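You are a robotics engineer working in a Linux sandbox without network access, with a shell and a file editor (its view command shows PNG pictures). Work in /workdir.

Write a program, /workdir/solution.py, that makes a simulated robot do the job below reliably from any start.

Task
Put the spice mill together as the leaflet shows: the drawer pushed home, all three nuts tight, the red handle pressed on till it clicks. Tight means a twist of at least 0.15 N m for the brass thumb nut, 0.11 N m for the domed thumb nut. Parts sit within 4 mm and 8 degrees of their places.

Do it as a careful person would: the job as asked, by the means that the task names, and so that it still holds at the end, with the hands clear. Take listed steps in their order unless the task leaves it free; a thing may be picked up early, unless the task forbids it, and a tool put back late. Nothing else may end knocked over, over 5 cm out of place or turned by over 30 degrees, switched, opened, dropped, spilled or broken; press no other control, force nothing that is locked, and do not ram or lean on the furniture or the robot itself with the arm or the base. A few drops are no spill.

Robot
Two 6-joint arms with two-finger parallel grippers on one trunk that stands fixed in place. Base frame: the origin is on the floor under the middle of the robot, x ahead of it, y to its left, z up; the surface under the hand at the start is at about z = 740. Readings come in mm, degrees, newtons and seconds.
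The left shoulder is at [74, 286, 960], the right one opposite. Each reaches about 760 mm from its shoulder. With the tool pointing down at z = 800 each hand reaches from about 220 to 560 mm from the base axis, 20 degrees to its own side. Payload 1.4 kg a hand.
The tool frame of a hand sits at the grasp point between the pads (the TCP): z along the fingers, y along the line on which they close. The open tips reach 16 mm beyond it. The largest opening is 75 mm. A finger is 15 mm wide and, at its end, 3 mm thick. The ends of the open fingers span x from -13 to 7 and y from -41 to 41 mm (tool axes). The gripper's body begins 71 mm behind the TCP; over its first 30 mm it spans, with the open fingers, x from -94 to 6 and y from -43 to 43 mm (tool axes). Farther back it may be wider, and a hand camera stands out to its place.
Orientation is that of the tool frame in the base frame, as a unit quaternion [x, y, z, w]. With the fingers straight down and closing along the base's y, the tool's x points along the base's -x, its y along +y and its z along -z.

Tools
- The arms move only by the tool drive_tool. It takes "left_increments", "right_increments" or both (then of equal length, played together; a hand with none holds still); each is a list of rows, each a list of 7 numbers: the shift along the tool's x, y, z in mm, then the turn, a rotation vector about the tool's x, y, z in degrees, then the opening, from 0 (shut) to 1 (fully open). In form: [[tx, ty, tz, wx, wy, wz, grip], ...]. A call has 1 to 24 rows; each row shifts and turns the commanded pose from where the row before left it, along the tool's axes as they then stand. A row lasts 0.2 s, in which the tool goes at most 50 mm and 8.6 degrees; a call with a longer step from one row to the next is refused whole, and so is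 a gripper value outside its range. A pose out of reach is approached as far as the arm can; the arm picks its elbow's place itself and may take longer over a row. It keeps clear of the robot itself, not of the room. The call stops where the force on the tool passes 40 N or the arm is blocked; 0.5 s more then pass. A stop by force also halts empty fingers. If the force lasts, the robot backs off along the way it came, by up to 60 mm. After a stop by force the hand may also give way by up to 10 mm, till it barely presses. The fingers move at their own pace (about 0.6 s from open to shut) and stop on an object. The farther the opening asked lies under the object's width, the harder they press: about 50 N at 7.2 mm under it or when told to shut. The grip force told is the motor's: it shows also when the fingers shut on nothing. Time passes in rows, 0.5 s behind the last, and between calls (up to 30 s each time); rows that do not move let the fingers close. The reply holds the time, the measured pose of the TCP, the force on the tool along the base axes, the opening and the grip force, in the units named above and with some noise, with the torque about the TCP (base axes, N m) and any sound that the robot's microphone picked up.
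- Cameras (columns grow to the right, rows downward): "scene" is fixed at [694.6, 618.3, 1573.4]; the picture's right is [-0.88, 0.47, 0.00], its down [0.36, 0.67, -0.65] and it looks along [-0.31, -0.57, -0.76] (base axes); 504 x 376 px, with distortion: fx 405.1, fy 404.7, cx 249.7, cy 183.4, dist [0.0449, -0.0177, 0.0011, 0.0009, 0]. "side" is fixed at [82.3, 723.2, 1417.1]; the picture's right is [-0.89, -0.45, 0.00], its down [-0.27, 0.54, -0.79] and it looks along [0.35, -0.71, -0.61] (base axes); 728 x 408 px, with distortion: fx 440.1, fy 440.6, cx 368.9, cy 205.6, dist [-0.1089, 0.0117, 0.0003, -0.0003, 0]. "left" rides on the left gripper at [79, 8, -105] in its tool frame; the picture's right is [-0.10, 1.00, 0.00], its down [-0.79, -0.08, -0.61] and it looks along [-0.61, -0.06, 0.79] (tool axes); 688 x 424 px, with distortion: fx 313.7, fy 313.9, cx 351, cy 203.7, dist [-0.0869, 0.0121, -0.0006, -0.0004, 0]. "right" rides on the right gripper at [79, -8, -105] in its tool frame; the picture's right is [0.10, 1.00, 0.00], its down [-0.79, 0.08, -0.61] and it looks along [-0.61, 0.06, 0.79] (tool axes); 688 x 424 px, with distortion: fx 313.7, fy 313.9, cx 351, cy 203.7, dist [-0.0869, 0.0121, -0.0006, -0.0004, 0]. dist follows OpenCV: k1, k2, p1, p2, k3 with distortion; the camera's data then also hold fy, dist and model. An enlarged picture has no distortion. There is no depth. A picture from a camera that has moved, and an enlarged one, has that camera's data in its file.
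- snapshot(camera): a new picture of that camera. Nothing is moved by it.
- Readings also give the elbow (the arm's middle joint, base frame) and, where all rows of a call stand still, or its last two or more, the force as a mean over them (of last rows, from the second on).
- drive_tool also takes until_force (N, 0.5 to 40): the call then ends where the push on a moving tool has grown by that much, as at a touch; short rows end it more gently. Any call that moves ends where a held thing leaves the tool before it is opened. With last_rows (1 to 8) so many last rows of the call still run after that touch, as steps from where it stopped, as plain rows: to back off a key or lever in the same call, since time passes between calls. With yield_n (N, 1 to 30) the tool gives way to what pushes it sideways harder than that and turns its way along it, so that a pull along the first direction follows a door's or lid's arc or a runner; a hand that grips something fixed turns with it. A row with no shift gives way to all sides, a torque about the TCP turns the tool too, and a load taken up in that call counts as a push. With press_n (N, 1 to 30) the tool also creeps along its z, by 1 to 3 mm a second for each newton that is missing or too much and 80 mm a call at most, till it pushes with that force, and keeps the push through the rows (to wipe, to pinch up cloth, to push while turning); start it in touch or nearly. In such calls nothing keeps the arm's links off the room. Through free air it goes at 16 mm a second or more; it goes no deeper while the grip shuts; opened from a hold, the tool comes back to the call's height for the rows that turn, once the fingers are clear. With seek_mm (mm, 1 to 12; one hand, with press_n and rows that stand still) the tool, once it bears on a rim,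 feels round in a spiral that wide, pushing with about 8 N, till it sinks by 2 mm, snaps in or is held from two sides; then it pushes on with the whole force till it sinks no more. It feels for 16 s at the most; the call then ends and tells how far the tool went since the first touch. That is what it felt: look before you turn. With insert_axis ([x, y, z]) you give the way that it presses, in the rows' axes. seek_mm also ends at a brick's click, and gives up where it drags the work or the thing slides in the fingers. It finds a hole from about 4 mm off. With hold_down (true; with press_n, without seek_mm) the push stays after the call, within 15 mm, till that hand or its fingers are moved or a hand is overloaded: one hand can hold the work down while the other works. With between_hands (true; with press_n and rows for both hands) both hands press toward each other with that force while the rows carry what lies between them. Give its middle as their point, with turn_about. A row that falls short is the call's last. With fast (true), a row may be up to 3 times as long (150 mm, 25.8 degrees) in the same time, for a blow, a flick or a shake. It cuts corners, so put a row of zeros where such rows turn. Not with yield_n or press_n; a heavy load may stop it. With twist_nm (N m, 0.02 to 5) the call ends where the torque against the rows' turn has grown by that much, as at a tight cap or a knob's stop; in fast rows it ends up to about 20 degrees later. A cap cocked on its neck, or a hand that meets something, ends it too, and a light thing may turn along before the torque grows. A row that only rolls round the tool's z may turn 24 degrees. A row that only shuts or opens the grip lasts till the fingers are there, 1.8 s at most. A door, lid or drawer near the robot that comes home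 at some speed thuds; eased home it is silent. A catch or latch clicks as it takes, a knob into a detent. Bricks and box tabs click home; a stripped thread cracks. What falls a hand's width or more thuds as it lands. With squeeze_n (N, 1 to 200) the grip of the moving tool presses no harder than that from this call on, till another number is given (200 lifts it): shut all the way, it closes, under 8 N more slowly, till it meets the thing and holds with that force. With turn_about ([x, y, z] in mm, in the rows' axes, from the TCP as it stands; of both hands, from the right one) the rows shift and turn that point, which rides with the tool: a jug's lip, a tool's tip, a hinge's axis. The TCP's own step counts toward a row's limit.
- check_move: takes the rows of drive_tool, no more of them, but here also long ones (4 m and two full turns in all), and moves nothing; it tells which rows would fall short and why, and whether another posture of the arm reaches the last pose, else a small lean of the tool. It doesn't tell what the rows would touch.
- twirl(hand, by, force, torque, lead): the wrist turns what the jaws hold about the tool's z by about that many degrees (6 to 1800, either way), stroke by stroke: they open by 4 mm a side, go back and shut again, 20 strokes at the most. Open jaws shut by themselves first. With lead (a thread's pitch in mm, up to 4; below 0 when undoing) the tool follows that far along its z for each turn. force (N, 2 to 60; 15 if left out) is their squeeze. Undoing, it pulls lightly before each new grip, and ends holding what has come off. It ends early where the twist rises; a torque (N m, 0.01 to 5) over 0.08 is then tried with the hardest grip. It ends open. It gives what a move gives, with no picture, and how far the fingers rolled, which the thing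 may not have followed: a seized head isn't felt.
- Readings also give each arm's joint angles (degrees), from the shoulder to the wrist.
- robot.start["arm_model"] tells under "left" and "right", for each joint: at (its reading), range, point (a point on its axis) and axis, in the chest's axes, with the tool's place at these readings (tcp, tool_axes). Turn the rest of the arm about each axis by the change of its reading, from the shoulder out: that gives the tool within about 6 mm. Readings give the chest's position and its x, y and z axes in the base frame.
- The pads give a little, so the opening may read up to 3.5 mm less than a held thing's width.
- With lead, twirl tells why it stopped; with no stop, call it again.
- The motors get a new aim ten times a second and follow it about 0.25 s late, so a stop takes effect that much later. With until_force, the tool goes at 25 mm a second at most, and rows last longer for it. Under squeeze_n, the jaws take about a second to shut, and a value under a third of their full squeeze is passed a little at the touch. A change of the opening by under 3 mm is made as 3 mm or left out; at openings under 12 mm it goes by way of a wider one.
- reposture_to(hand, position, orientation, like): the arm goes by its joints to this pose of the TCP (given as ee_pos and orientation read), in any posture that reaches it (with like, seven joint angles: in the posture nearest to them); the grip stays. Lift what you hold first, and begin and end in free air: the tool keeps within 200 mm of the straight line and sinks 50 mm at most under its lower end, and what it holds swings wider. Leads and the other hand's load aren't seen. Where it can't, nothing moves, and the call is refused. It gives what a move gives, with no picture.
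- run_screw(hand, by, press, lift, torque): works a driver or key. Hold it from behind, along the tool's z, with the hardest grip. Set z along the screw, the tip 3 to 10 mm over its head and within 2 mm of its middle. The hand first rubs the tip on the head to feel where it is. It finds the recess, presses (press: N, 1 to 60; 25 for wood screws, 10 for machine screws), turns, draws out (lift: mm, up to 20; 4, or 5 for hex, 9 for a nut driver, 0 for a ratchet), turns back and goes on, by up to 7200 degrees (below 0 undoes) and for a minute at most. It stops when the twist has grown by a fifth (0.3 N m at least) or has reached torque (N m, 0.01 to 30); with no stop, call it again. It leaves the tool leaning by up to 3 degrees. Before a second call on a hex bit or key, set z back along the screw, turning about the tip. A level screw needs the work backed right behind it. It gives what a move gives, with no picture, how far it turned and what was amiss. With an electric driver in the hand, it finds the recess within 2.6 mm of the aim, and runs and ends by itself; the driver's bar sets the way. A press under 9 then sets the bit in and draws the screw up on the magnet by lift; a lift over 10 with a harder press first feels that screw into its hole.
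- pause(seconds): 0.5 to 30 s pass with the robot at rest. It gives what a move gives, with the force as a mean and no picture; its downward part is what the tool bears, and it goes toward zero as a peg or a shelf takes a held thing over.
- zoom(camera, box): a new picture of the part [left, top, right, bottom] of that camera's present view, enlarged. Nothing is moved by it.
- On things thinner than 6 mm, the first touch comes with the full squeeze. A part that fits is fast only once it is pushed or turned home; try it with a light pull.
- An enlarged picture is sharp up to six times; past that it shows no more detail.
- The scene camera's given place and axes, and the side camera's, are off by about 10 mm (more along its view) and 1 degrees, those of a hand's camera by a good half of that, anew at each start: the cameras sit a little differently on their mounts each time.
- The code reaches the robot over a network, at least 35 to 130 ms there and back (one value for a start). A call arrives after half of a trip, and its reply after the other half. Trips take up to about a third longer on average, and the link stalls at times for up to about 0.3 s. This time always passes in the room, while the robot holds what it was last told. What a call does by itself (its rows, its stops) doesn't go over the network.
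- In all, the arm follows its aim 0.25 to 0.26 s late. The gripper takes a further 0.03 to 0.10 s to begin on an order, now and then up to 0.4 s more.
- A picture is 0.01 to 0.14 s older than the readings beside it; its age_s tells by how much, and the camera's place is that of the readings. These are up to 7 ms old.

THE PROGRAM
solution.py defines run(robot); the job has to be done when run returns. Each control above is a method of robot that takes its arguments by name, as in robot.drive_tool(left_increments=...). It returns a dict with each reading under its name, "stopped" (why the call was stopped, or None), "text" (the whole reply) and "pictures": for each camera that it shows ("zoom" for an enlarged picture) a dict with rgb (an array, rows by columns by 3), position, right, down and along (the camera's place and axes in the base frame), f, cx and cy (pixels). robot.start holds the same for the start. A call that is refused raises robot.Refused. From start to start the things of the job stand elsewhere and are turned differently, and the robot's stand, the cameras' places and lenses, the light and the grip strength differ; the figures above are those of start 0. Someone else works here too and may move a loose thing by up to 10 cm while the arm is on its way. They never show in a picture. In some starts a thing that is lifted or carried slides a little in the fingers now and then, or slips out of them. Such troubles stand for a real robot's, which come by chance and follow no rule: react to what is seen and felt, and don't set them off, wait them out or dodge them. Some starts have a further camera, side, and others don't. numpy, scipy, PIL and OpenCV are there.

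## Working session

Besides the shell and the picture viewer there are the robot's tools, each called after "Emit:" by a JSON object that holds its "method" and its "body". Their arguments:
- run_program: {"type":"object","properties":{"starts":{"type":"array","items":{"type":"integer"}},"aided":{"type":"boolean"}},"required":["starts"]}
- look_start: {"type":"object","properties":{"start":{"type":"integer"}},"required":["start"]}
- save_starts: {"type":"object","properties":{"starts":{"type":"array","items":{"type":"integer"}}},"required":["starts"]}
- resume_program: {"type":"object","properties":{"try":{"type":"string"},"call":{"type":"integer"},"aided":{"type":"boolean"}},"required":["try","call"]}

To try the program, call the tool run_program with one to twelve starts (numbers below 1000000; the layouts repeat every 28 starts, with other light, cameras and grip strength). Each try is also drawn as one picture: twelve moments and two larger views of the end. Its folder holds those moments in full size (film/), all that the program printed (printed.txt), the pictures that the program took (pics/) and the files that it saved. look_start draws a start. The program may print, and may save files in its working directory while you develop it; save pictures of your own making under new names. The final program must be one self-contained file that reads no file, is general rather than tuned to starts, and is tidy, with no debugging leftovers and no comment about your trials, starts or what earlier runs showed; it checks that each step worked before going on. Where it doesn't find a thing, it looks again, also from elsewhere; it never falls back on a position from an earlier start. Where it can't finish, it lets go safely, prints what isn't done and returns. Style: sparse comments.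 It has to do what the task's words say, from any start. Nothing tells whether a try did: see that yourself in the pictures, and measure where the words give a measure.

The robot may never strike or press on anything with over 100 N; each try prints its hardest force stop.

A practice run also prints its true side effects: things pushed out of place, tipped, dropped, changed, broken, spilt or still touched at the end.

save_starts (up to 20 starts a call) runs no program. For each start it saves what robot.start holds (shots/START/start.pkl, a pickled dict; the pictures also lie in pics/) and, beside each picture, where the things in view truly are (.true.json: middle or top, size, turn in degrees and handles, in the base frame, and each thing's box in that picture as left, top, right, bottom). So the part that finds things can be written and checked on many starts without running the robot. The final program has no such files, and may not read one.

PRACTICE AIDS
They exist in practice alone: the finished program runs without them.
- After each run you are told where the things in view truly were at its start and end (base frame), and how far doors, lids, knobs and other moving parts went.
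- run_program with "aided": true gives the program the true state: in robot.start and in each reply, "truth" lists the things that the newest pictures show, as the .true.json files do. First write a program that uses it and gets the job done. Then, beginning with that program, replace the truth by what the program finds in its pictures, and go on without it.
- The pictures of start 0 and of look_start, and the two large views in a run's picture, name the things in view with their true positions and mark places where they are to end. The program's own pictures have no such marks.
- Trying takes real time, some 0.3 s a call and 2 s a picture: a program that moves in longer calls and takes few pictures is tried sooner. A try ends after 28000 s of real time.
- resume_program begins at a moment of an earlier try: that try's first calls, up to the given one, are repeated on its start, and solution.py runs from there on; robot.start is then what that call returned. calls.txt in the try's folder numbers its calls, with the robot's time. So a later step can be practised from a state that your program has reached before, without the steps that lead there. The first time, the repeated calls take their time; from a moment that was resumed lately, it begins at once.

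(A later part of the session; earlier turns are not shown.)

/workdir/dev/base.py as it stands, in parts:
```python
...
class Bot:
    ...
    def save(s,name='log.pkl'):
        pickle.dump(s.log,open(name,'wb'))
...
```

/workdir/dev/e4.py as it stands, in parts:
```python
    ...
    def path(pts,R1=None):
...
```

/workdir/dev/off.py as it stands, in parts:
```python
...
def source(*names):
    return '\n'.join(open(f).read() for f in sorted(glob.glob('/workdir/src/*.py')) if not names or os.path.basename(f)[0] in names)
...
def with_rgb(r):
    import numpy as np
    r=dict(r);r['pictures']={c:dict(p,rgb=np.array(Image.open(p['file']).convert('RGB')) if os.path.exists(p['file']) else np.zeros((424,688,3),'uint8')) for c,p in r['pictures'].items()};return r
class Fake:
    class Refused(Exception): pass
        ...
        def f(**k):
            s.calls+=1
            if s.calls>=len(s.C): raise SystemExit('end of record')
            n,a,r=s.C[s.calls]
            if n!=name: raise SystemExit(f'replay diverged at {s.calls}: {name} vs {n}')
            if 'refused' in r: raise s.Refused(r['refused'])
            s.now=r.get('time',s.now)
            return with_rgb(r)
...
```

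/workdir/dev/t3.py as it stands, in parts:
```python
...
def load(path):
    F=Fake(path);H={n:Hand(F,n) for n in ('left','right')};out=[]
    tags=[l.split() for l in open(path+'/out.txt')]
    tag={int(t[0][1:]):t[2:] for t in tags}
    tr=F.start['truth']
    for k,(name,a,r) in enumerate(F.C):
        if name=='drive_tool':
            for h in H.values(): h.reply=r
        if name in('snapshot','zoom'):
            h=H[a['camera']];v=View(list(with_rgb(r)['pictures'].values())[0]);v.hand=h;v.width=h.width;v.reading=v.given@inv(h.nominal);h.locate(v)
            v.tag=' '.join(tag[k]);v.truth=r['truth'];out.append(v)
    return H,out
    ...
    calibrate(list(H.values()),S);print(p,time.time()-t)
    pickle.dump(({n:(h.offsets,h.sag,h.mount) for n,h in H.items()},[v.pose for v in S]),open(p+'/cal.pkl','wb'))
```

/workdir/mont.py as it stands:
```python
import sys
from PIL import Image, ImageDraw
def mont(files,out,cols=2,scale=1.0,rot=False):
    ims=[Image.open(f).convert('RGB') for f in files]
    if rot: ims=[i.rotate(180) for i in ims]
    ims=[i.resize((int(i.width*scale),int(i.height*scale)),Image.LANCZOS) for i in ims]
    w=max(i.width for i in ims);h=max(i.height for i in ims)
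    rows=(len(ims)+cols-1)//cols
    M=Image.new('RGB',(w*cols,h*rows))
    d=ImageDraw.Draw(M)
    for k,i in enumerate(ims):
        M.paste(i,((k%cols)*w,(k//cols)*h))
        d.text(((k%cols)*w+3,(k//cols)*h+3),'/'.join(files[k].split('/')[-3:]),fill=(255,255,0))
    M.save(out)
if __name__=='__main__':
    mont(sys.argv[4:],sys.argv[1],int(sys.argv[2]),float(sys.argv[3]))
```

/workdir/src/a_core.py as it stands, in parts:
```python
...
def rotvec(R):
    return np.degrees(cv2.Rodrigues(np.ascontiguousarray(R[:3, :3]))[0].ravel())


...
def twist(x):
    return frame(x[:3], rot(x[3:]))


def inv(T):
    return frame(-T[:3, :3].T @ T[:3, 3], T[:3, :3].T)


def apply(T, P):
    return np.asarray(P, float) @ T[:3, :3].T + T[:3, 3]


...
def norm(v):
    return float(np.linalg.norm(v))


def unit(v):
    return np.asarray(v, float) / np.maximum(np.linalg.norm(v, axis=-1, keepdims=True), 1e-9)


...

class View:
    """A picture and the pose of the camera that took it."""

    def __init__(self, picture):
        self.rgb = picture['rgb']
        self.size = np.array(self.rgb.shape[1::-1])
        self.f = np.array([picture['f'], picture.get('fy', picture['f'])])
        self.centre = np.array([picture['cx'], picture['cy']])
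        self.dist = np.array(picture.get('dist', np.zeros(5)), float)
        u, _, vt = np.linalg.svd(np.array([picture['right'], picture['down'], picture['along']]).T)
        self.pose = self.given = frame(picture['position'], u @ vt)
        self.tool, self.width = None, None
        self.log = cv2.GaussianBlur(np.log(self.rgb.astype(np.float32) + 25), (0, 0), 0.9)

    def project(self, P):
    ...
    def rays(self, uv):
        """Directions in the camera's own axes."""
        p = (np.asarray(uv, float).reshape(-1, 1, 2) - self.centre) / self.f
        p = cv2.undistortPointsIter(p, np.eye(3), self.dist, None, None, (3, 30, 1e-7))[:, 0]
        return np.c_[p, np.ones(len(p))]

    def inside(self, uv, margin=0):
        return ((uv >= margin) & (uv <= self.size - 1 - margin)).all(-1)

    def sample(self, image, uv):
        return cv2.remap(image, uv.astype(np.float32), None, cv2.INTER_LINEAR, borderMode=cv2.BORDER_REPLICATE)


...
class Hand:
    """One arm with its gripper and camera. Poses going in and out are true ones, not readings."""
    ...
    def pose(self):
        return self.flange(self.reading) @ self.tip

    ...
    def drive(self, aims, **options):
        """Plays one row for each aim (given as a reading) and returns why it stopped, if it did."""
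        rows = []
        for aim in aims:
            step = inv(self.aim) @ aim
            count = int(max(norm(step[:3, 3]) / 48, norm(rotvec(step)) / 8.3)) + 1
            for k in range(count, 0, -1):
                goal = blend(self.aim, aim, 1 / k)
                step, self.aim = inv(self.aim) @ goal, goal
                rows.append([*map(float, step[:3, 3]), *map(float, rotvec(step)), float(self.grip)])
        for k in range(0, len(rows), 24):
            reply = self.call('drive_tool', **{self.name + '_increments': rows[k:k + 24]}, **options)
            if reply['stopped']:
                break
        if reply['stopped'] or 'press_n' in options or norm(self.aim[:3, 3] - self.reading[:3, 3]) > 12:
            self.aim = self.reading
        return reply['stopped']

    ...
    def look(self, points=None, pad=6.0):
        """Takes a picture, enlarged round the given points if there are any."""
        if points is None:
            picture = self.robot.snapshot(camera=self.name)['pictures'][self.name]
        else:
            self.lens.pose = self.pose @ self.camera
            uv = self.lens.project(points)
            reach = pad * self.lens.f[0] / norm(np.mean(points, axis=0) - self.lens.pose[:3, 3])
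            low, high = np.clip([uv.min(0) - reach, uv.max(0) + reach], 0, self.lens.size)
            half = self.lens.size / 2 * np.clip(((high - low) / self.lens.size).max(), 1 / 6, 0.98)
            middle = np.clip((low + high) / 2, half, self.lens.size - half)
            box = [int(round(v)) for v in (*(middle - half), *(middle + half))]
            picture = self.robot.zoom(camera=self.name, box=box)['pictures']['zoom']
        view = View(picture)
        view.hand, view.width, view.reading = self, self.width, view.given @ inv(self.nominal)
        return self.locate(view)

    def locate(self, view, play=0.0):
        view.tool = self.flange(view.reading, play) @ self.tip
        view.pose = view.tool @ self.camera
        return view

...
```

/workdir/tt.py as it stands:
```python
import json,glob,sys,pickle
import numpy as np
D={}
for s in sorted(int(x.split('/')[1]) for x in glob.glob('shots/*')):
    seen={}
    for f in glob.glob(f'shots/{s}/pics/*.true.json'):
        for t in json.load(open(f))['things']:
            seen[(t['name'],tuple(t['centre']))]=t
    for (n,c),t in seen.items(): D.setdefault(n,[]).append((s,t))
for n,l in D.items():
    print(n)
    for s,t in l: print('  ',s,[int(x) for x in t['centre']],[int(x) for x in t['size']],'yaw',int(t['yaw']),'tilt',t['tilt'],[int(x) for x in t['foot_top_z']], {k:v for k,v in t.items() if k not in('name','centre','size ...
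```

View /tmp/a.png

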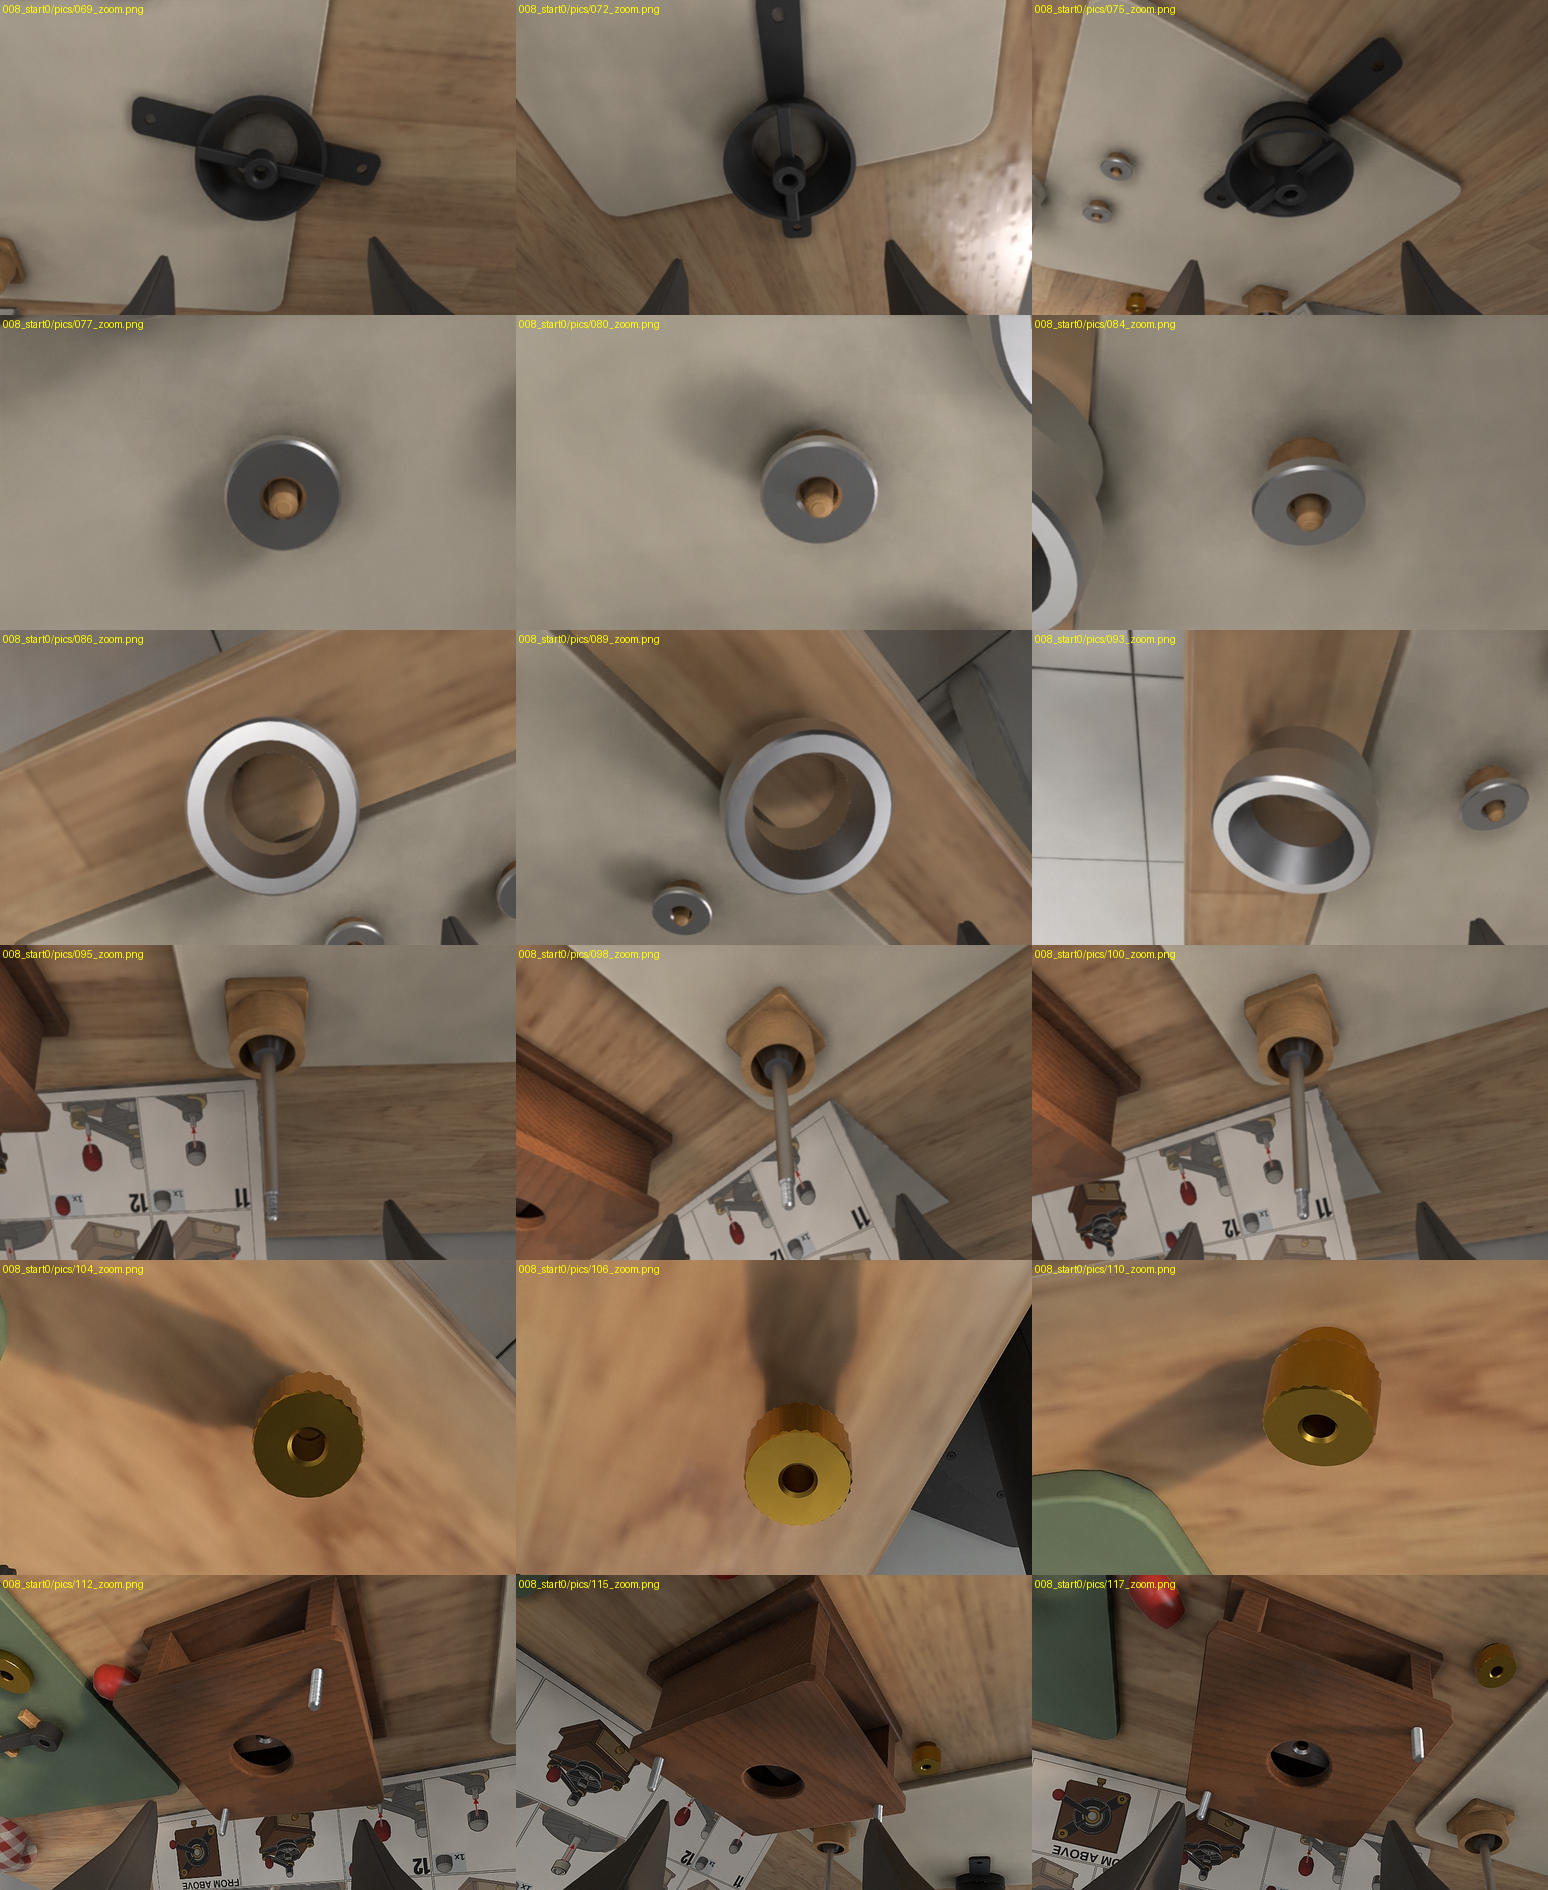

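View /tmp/b.png

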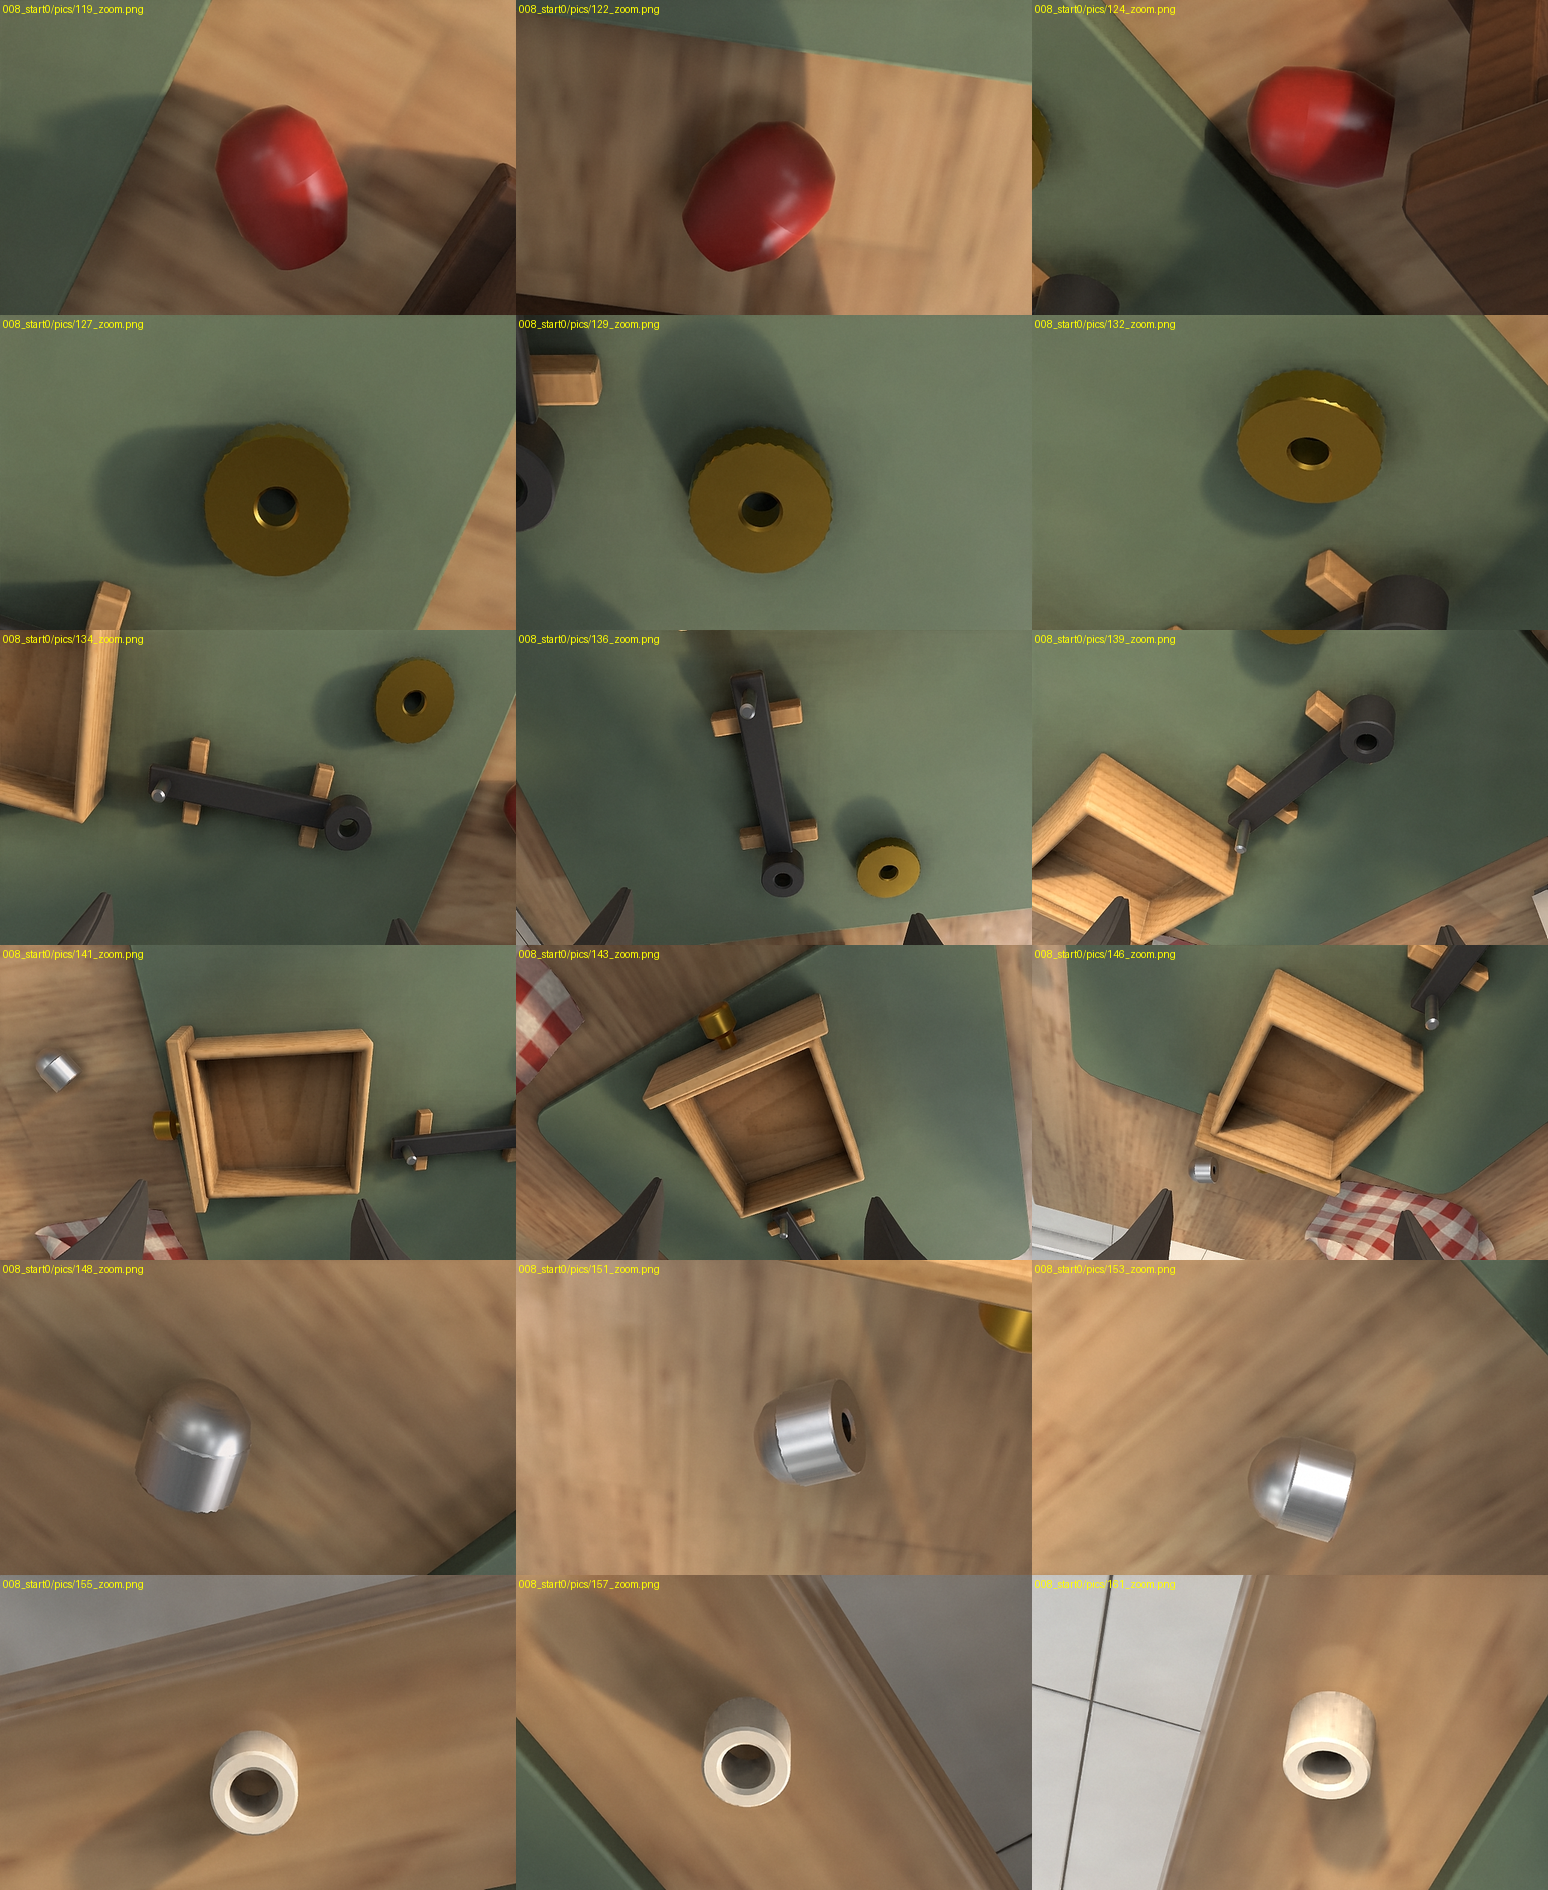

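```bash
cd /workdir; f=(runs/008_start0/pics/*_zoom.png); g=(runs/008_start7/pics/*_zoom.png); python3 mont.py /tmp/a.png 2 1.2 ${f[0]} ${g[3]} ${f[1]} ${g[4]} ${f[2]} ${g[5]}; python3 tt.py | awk '/^[a-z]/{n=$0;next}{match($0,/\] \[[^]]*\]/); s[n" "substr($0,RSTART+2,RLENGTH-2)]++}END{for(k in s)print k,s[k]}' | sort
```

```text
brass setting wheel [34, 34, 9] 14
brass thumb nut [23, 23, 20] 28
burr spindle [27, 27, 124] 14
cream parts board [300, 300, 40] 14
domed thumb nut [22, 22, 23] 14
green parts board [300, 300, 19] 14
iron crank [107, 22, 24] 14
iron hopper [176, 84, 50] 14
mill drawer [106, 128, 42] 14
red crank handle [26, 26, 33] 14
ring burr [49, 49, 28] 14
washer [21, 21, 3] 28
white spacer [16, 16, 12] 14
wooden mill body [144, 142, 100] 14
```

View /tmp/a.png

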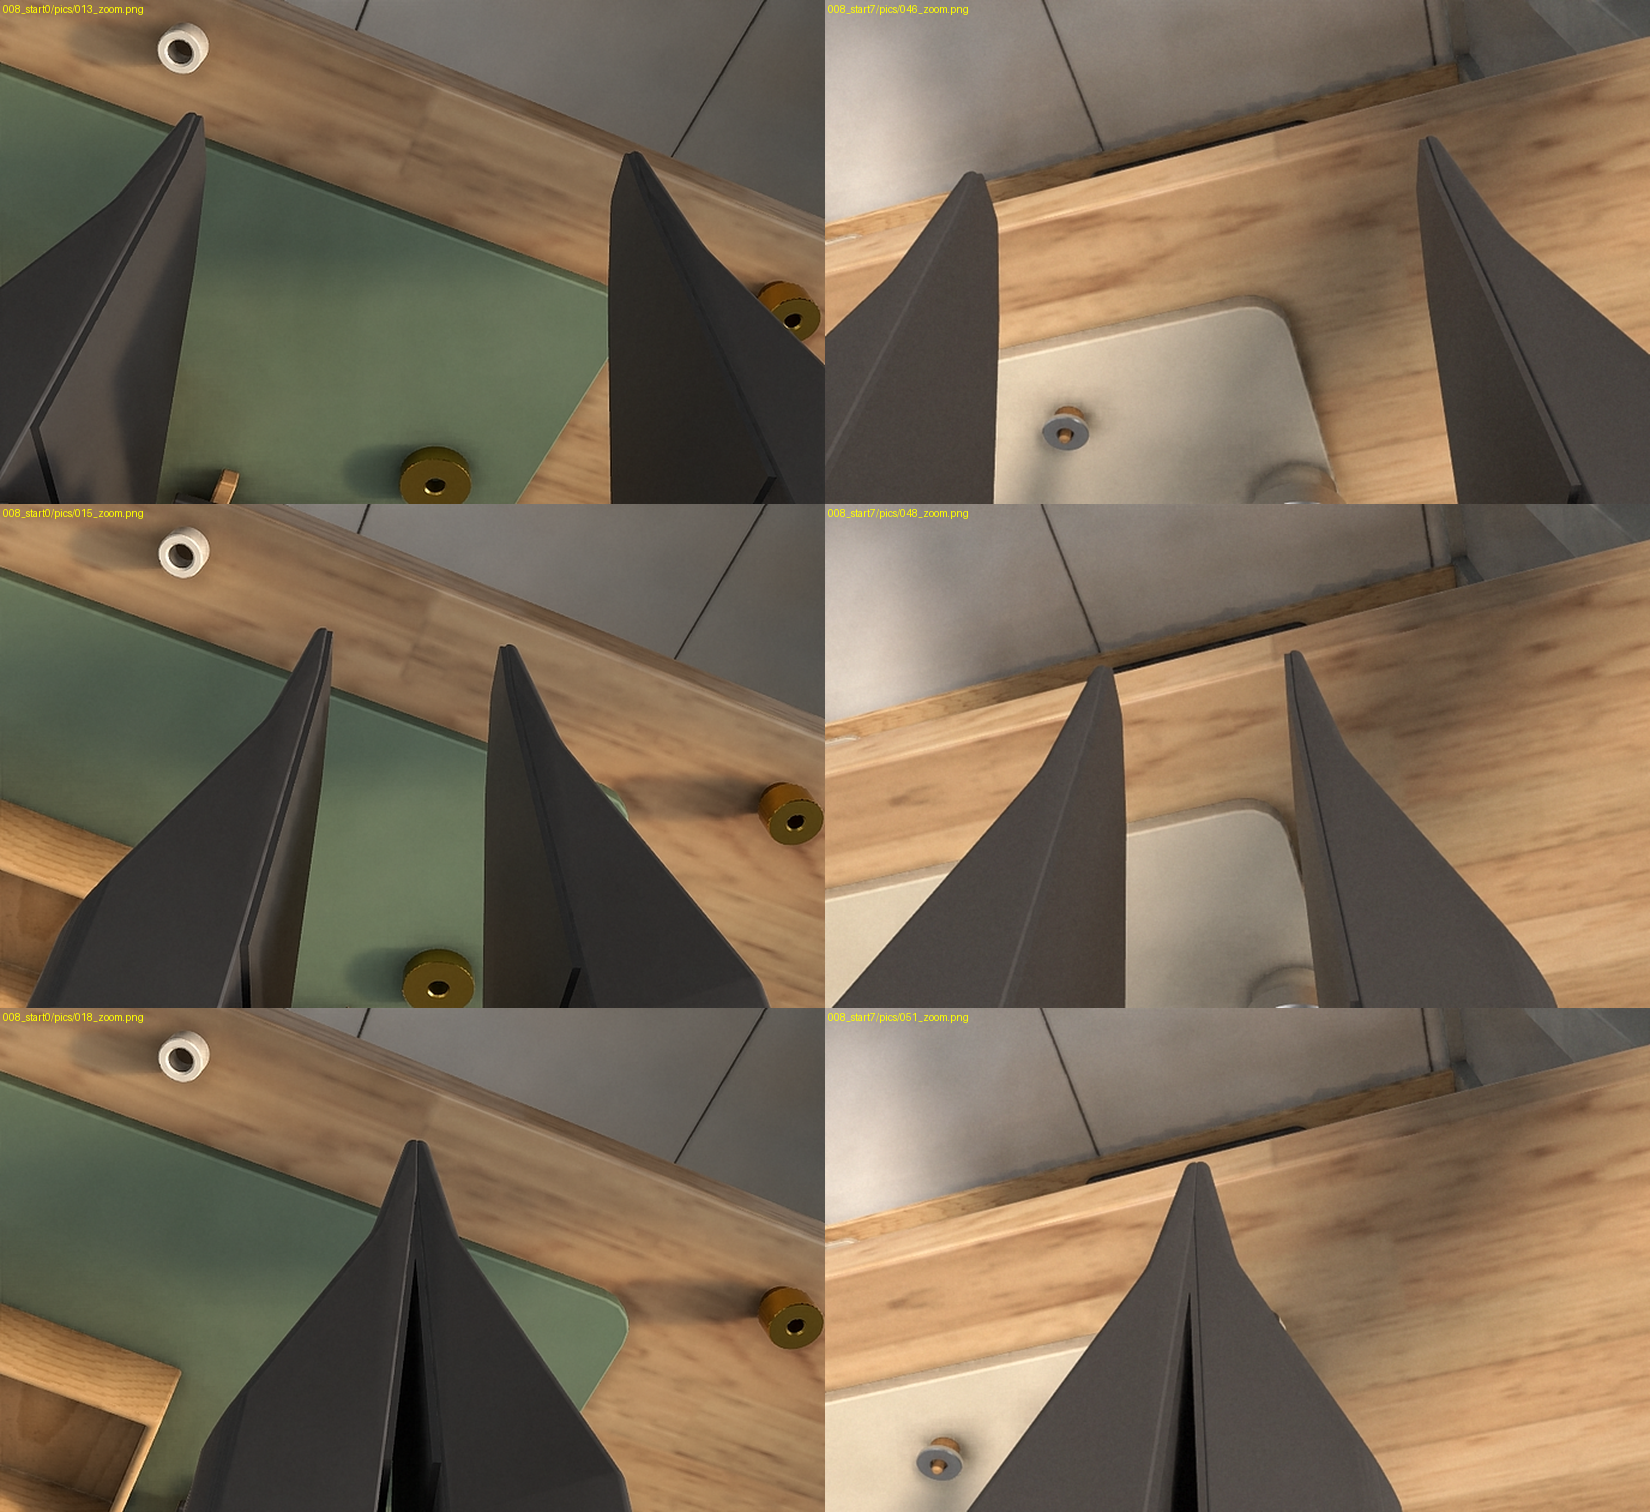

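```bash
cd /workdir; ls runs/007_start0/pics | grep png | tail -12 | tr '\n' ' '; python3 mont.py /tmp/a.png 2 1.1 runs/007_start0/pics/{197,201,205,210}_*.png; cat dev/e4.py | tail -22
```

```text
187_zoom.png 188_zoom.png 192_zoom.png 193_zoom.png 196_zoom.png 197_zoom.png 200_zoom.png 201_zoom.png 204_zoom.png 205_zoom.png 209_zoom.png 210_zoom.png             if mode=='abrupt': pts=[tg]
            if mode=='ease': pts=[tg+(s-tg)*a for a in (.5,.2,.05,0,0)]
            if mode=='slow': pts=[tg+(s-tg)*a for a in np.linspace(1,0,11)[1:]]
            d=np.array([.8,-.6,1.0])+np.array([.35,.8,0])*0+np.array([0,1.5,0])
            d=np.array([1.,1.2,.3])
            if mode=='dither3': pts=[tg+d*a for a in (4,-3.3,2.7,-2.2,1.7,-1.3,1,-.6,.3,0)]
            if mode=='dither2': pts=[tg+d*a for a in (3,3,-2.4,-2.4,1.8,1.8,-1.3,-1.3,.8,.8,-.4,-.4,0)]
            if mode=='spiral': pts=[tg+a*np.array([np.cos(i*1.9),np.sin(i*1.9),.5*np.cos(i*2.6)]) for i,a in enumerate(np.linspace(4,0,16))]
            e=path(pts); b.call('pause',seconds=.5)
            E.append(np.r_[e,b.pose(h)[0]-cp,rv(cR.T@b.pose(h)[1])])
        E=np.array(E);print(mode,E.mean(0),E.std(0));print(mode,'\n',E,file=f)
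    for g in (1,0.6,0.3,0):
        b.move(h,b.pose(h)[0],b.pose(h)[1],grip=g); b.call('pause',seconds=1)
        b.shot(h,'grip%s'%g,[230,120,470,268]);b.shot(h,'gripw%s'%g,[110,130,590,424])
    cam=robot.start['pictures']['side']
    for g,yaw,pitch in ((1,30,0),(1,115,0),(0.3,115,0),(0.3,-60,0)):
        b.move(h,[380,-150,900],down(yaw,pitch),grip=g);b.call('pause',seconds=1)
        p,R=b.pose(h)
        for c in ('side','scene'):
            u0=proj(robot.start['pictures'][c],p-R[:,2]*80)
            b.shot(c,'ext',[u0[0]-75,u0[1]-50,u0[0]+75,u0[1]+50])
    b.save()
```

View /tmp/a.png

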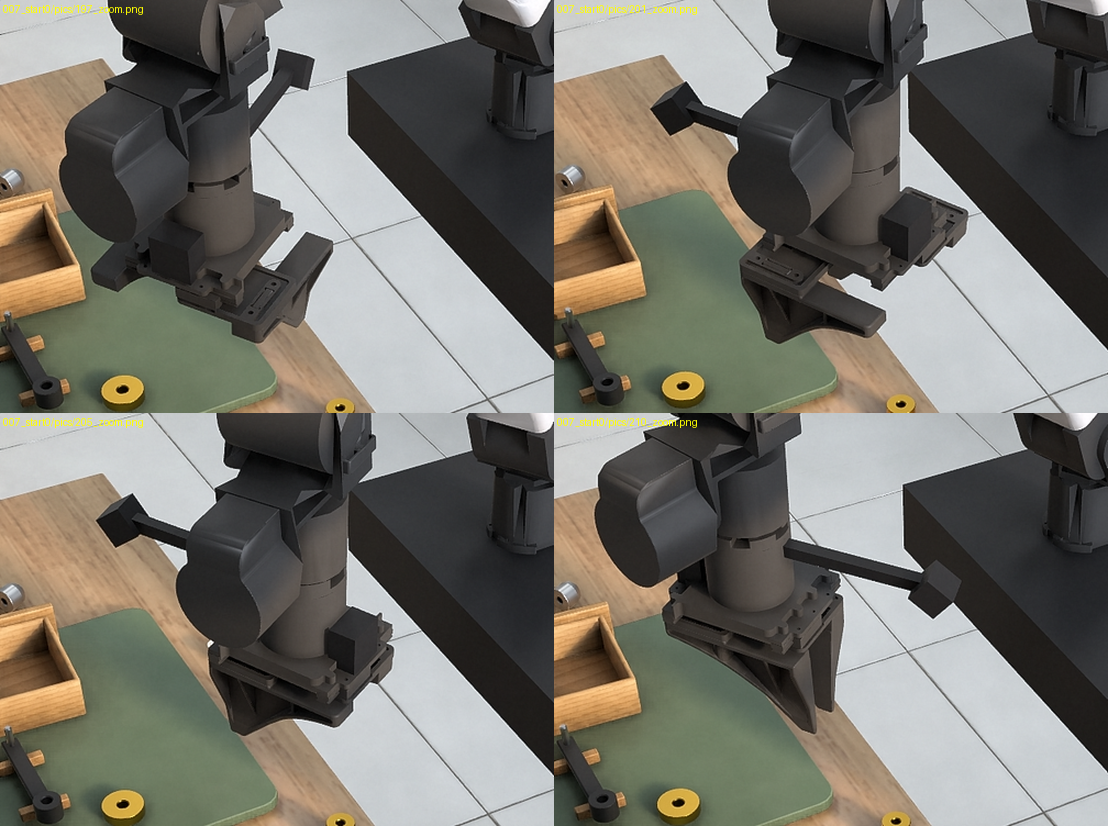

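```bash
cd /workdir; cat > src/c_fit.py <<'EOF'


# ---------------------------------------------------------------- fitting shapes to pictures

def lathe(profile, T=np.eye(4), sides=32):
    """Mesh swept about z by an (r, z) profile that runs up the outside and down the inside."""
    r, z = np.array(profile, float).T
    a = np.linspace(0, 2 * np.pi, sides, endpoint=False)
    r = r * (1 + 3.3 / sides ** 2)
    points = np.dstack([np.outer(r, np.cos(a)), np.outer(r, np.sin(a)), np.outer(z, np.ones(sides))]).reshape(-1, 3)
    here = np.arange(len(points) - sides)
    beside = here - here % sides + (here + 1) % sides
    return apply(T, points), np.r_[np.c_[here, beside, beside + sides], np.c_[here, beside + sides, here + sides]]


def hull(points):
    found = ConvexHull(points)
    a, b, c = found.points[found.simplices.T]
    outwards = (np.cross(b - a, c - a) * found.equations[:, :3]).sum(1) > 0
    return found.points, np.where(outwards[:, None], found.simplices, found.simplices[:, ::-1])


def box(x, y, z, bevel=0.0):
    corners = np.array(list(itertools.product(x, y, z)), float)
    if not bevel:
        return hull(corners)
    outwards = np.sign(corners - corners.mean(0))
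    steps = [(0.41, 0.41, 1), (0.41, 1, 0.41), (1, 0.41, 0.41)]
    return hull(np.vstack([corners + bevel * outwards * np.subtract(step, 1) for step in steps]))


class Shape:
    """A triangle mesh that knows which of its edges show from where."""

    def __init__(self, *pieces):
        starts = np.cumsum([0] + [len(points) for points, _ in pieces])
        self.points = np.vstack([points for points, _ in pieces])
        faces = np.vstack([faces + start for (_, faces), start in zip(pieces, starts)])
        a, b, c = self.points[faces.T]
        normals = np.cross(b - a, c - a)
        real = np.linalg.norm(normals, axis=1) > 1e-6
        self.faces, self.normals = faces[real], unit(normals[real])
        ends = np.sort(self.faces[:, [0, 1, 1, 2, 2, 0]].reshape(-1, 2), axis=1)
        order = np.lexsort(ends.T)
        pair = np.flatnonzero((ends[order[1:]] == ends[order[:-1]]).all(1))
        self.edges, self.sides = ends[order[pair]], np.c_[order[pair], order[pair + 1]] // 3
        self.sharp = np.prod(self.normals[self.sides], axis=1).sum(1) < 0.78

    def at(self, T):
        return apply(T, self.points), self.faces

    def outline(self, eye, spacing):
        """Evenly spaced spots on the edges that face the eye: their edges' ends and how far along they lie."""
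        facing = (((eye - self.points[self.faces[:, 0]]) * self.normals).sum(1) > 0)[self.sides]
        ends = self.edges[(facing[:, 0] != facing[:, 1]) | self.sharp & facing[:, 0]]
        a, b = unit(self.points[ends.T] - eye)
        length = np.r_[0, np.cumsum(np.linalg.norm(a - b, axis=1) + 1e-9)]
        spots = np.interp(np.arange(spacing / 2, length[-1], spacing), length, np.arange(len(length)))
        return ends[spots.astype(int)], (spots % 1)[:, None]


def hidden(eye, P, pieces):
    """Which of the points lie behind one of the meshes."""
    corners = np.vstack([points[faces] for points, faces in pieces]) - eye
    volume = np.linalg.det(corners)
    inverse = np.linalg.inv(corners[volume < -1e-3]).astype(np.float32)
    a, b, c = (P - eye).astype(np.float32) @ inverse.transpose(2, 1, 0)
    return ((np.minimum(np.minimum(a, b), c) >= 0) & (a + b + c > 1.004)).any(1)


class Edges:
    """The spots on a shape's edges that a view should show."""

    def __init__(self, view, shape, T, others=(), spacing=6.0, most=400):
        eye = view.pose[:3, 3]
        self.view = view
        ends, share = shape.outline(apply(inv(T), eye), spacing / view.f[0])
        a, b = shape.points[ends.T]
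        P = a + share * (b - a)
        keep = np.flatnonzero(view.inside(view.project(apply(T, P)), 4))
        keep = keep[::len(keep) // (2 * most) + 1]
        keep = keep[~hidden(eye, apply(T, P[keep]), [shape.at(T), *view.blocks, *others])]
        self.ends, self.share, self.P, self.along = ends[keep], share[keep], P[keep], unit(b - a)[keep]
        self.place(T)

    def place(self, T):
        self.uv = self.view.project(apply(T, self.P))
        self.tangent = unit(self.view.project(apply(T, self.P + 0.1 * self.along)) - self.uv)
        self.normal = self.tangent[:, ::-1] * (1, -1)

    def slopes(self, T):
        """Pixels by which each spot moves for each of the six small motions of the shape."""
        return np.stack([self.view.project(apply(T @ nudge, self.P)) - self.uv for nudge in NUDGES], axis=2) * 1e3

    def search(self, level, reach):
        """Colour steps across each spot: where they lie (pixels) and how clear they are (0 to 1)."""
        size, t = 2 ** level, np.arange(-reach - 2, reach + 3)
        across = self.uv[:, None] / size + self.normal[:, None] * t[:, None]
        strip = sum(self.view.sample(self.view.level(level), across + s * self.tangent[:, None]) for s in (-2.5, -1.2, 0, 1.2, 2.5)) / 5
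        step = np.linalg.norm(strip[:, 2:] - strip[:, :-2], axis=2)
        before, step, after = step[:, :-2], step[:, 1:-1], step[:, 2:]
        contrast = step / (strip[:, 2:-2].mean(2) + 40)
        clear = (step > before) * (step >= after) * contrast ** 2 / (contrast ** 2 + 0.09 ** 2)
        return size * (t[2:-2] + np.clip((after - before) / (2 * (2 * step - before - after) + 1e-6), -0.5, 0.5)), clear


NUDGES = [twist(1e-3 * e) for e in np.eye(6)]


def slide(edges, T, spread, level):
    """The small motion that best lines a shape up with the picture, tried over its whole likely range."""
    size, gradient = 2 ** level, edges.view.gradient(level)
    slopes = edges.slopes(T) * spread
    mean = slopes.mean(0)
    gain = mean.T @ np.linalg.inv(mean @ mean.T + 0.01 * np.eye(2))
    half = np.minimum(3 * np.linalg.norm(mean, axis=1) / size, 40).astype(int) + 1
    shifts = np.mgrid[-half[0]:half[0] + 1, -half[1]:half[1] + 1].reshape(2, -1).T * size
    steps = shifts @ gain.T
    some = slice(None, None, len(edges.P) // 150 + 1)
    uv = edges.uv[some, None] + (slopes[some] @ steps.T).transpose(0, 2, 1)
    score = edge_strength(edges.view.sample(gradient, uv / size), edges.normal[some, None]).mean(0)
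    return T @ twist(steps[np.argmax(score - 0.006 * (steps ** 2).sum(1))] * spread)


def edge_strength(gradient, normal):
    """How clearly (0 to 1) a picture's gradient shows an edge with this normal."""
    x, y = normal[..., 0], normal[..., 1]
    power = np.maximum(gradient[..., 0] * (x * x - y * y) + gradient[..., 1] * 2 * x * y - 0.5 * gradient[..., 2], 0)
    return power / (power + 0.002 + 0.2 * gradient[..., 2])


def fit(shape, views, guess, spread, others=(), search=True, start=None):
    """Pose of a shape from its edges in the views, and the share of them that show.
    Spread tells how far it may lie from the guess, in its own axes."""
    spread, T = np.array(spread, float), guess if start is None else start
    edges = Edges(views[-1], shape, T, others)
    if len(edges.P) < 12:
        return T, 0.0
    top = int(np.clip(np.log2(np.ptp(edges.uv, axis=0).max() / 45), 0, 2))
    if search:
        T = slide(edges, T, spread, top)
    for level in (top, *range(top, -1, -1), 0):
        found = [e for e in (Edges(view, shape, T, others) for view in views) if len(e.P)]
        if not found:
            return T, 0.0
        across = np.vstack([np.einsum('nij,ni->nj', e.slopes(T), e.normal) for e in found])
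        places, clear = (np.vstack(column) for column in zip(*(e.search(level, 6) for e in found)))
        off = inv(guess) @ T
        off, x = np.r_[off[:3, 3], rotvec(off)], np.zeros(6)
        for blur in np.array([2.5, 2.5, 2, 1.5, 1.2, 1, 0.8, 0.8]) * 2 ** level:
            near = clear * np.exp(-0.5 * ((places - (across @ x)[:, None]) / blur) ** 2)
            weight = near / (near.sum(1, keepdims=True) + 0.15) * 0.1 / blur ** 2
            x = np.linalg.solve(across.T * weight.sum(1) @ across + np.diag(spread ** -2), across.T @ (weight * places).sum(1) - off / spread ** 2)
        T = T @ twist(x)
    return T, float((clear * np.exp(-0.5 * ((places - (across @ x)[:, None]) / 1.3) ** 2)).max(1).mean())
EOF
python3 - <<'EOF'
import re
p='/workdir/src/a_core.py';s=open(p).read()
s=s.replace("import numpy as np\n","import numpy as np\nfrom scipy.spatial import ConvexHull\n",1)
s=s.replace("""        self.tool, self.width = None, None
        self.log = cv2.GaussianBlur(np.log(self.rgb.astype(np.float32) + 25), (0, 0), 0.9)
""","""        self.blocks = []

    def level(self, k):
        \"\"\"The smoothed picture, halved k times.\"\"\"
        return cv2.pyrDown(self.level(k - 1)) if k else cv2.GaussianBlur(self.rgb.astype(np.float32), (0, 0), 0.7)

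    def gradient(self, k):
        return gradient_tensor(self.level(k))
""")
s=s.replace("""class View:""","""def gradient_tensor(image):
    \"\"\"Squared relative colour gradient: its two doubled-angle parts and its size.\"\"\"
    scale = 1 / (4 * (image.mean(2, keepdims=True) + 40))
    gx, gy = cv2.Sobel(image, -1, 1, 0) * scale, cv2.Sobel(image, -1, 0, 1) * scale
    return np.dstack([(gx * gx - gy * gy).sum(2), 2 * (gx * gy).sum(2), (gx * gx + gy * gy).sum(2)])


class View:""")
open(p,'w').write(s)
EOF
cat > dev/v.py <<'EOF'
from off import *
exec(source())
np.set_printoptions(suppress=True,linewidth=190,precision=2)
def note(*a): print(*a)
RUNS=['/workdir/runs/008_start%d'%k for k in (0,1,3,4,6,7,8,10)]
def load(path,cal=True):
    F=Fake(path);H={n:Hand(F,n) for n in ('left','right')};out=[]
    if cal:
        c=pickle.load(open(path+'/cal.pkl','rb'))
        for n,h in H.items():
            h.offsets,h.sag,h.mount=c[0][n][:3]
            if len(c[0][n])>3: h.tip=c[0][n][3]
    tag={int(t[0][1:]):t[2:] for t in (l.split() for l in open(path+'/out.txt'))}
    for k,(name,a,r) in enumerate(F.C):
        if name=='drive_tool':
            for h in H.values(): h.reply=r
        if name in('snapshot','zoom'):
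            h=H[a['camera']];v=View(list(with_rgb(r)['pictures'].values())[0]);v.hand=h;v.width=h.width;v.reading=v.given@inv(h.nominal);h.locate(v)
            v.tag=' '.join(tag[k]);v.truth=r['truth'];v.run=path.split('start')[-1];out.append(v)
    if cal:
        for v,p in zip([v for v in out if v.tag.startswith('survey')],c[1]): v.pose=p
    return H,out
def draw(view,items,scale=1,text=None,spacing=5,crop=False):
    im=cv2.resize(view.rgb,None,fx=scale,fy=scale,interpolation=cv2.INTER_CUBIC);all=[]
    for n,(shape,T) in enumerate(items):
        e=Edges(view,shape,T,[s.at(t) for m,(s,t) in enumerate(items) if m!=n],spacing=spacing,most=3000)
        for u in (e.uv+.5)*scale-.5: cv2.circle(im,tuple(np.round(u*16).astype(int)),10,[(0,255,0),(255,0,255),(0,255,255)][n%3],-1,cv2.LINE_AA,4);all.append(u)
    if crop and all:
        a=np.maximum(np.min(all,0)-20,0).astype(int);b=(np.max(all,0)+20).astype(int);im=im[a[1]:b[1],a[0]:b[0]].copy()
    if text: cv2.putText(im,text,(3,14),0,.5,(255,255,0),1,cv2.LINE_AA)
    return im
def sheet(ims,cols,out='/tmp/a.png',size=None):
    if size: ims=[cv2.resize(i,None,fx=min(size[0]/i.shape[1],size[1]/i.shape[0]),fy=min(size[0]/i.shape[1],size[1]/i.shape[0]),interpolation=cv2.INTER_AREA) for i in ims]
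    h=max(i.shape[0] for i in ims);w=max(i.shape[1] for i in ims);M=np.zeros((h*((len(ims)-1)//cols+1),w*cols,3),'uint8')
    for k,i in enumerate(ims): M[k//cols*h:,k%cols*w:][:i.shape[0],:i.shape[1]]=i
    Image.fromarray(M).save(out)
def onplane(view,uv,axis,value,F=np.eye(4)):
    C=inv(F)@view.pose;r=view.rays(uv)@C[:3,:3].T
    return C[:3,3]+r*((value-C[axis,3])/r[:,axis])[:,None]
EOF
cd dev; cat > /tmp/t.py <<'EOF'
from v import *
H,V=load(RUNS[0],False);F=[v for v in V if v.tag.startswith('fingers')]
print([v.width for v in F])
k=1/1.2
# tips / kinks / pad corner, right hand start 0 (montage pixels)
pts={'apex':[(196,113),(632,152),(326,628-504),(506,645-504),(417,1140-1008)],
'kink':[(108,205),(706,248),(268,718-504),(563,742-504)],
'pad':[(38,428),(770,478),(247,945-504),(574,968-504)]}
for n,p in pts.items():
    A=[];b=[]
    for i,u in enumerate(p[:4]):
        v=F[i//2];C=inv(v.reading)@v.given;r=unit(C[:3,:3]@v.rays(np.array(u)*k)[0]);o=C[:3,3].copy()
        s=-1 if i%2==0 else 1
        M=np.eye(3)-np.outer(r,r);A.append(np.c_[M[:,0],s*M[:,1],M[:,2],M[:,1]]);b.append(M@(o-[0,s*v.width/2,0]))
    print(n,np.linalg.lstsq(np.vstack(A),np.hstack(b),rcond=None)[:2])
v=F[0]
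print(onplane(v,np.array([(632,152),(622,158),(611,203),(609,300),(610,400),(611,500),(640,180),(700,330),(770,478)])*k,1,37.5,v.reading))
print(onplane(v,np.array([(201,116),(206,165),(190,300),(160,500),(120,270),(38,428)])*k,1,-37.5,v.reading))
EOF
PYTHONPATH=. python3 /tmp/t.py
```

```text
Traceback (most recent call last):
  File "/tmp/t.py", line 1, in <module>
    from v import *
  File "/workdir/dev/v.py", line 2, in <module>
    exec(source())
    ~~~~^^^^^^^^^^
  File "<string>", line 4, in <module>
ModuleNotFoundError: No module named 'cv2'
```

```bash
cd /workdir/dev; echo $PYTHONPATH; cp /tmp/t.py t_.py; python3 t_.py
```

```text
[74.9, 29.7, 0.0, 74.9, 29.4, 0.0]
apex (array([ 1.35,  1.05, 23.86, -0.86]), array([0.08]))
kink (array([ 2.22,  7.17, -4.46, -1.1 ]), array([0.54]))
pad (array([  1.54,   3.42, -45.06,  -1.1 ]), array([0.12]))
[[  1.6   37.5   23.19]
 [ -2.41  37.5   27.42]
 [-11.86  37.5   26.26]
 [-23.98  37.5   12.2 ]
 [-34.48  37.5   -2.87]
 [-44.26  37.5  -16.91]
 [  0.91  37.5   15.38]
 [  2.25  37.5  -22.38]
 [  5.16  37.5  -48.14]]
[[  3.36 -37.5   19.88]
 [ -7.34 -37.5   21.14]
 [-23.21 -37.5    3.14]
 [-40.99 -37.5  -24.38]
 [  8.72 -37.5  -26.32]
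 [ 11.57 -37.5  -52.66]]
```

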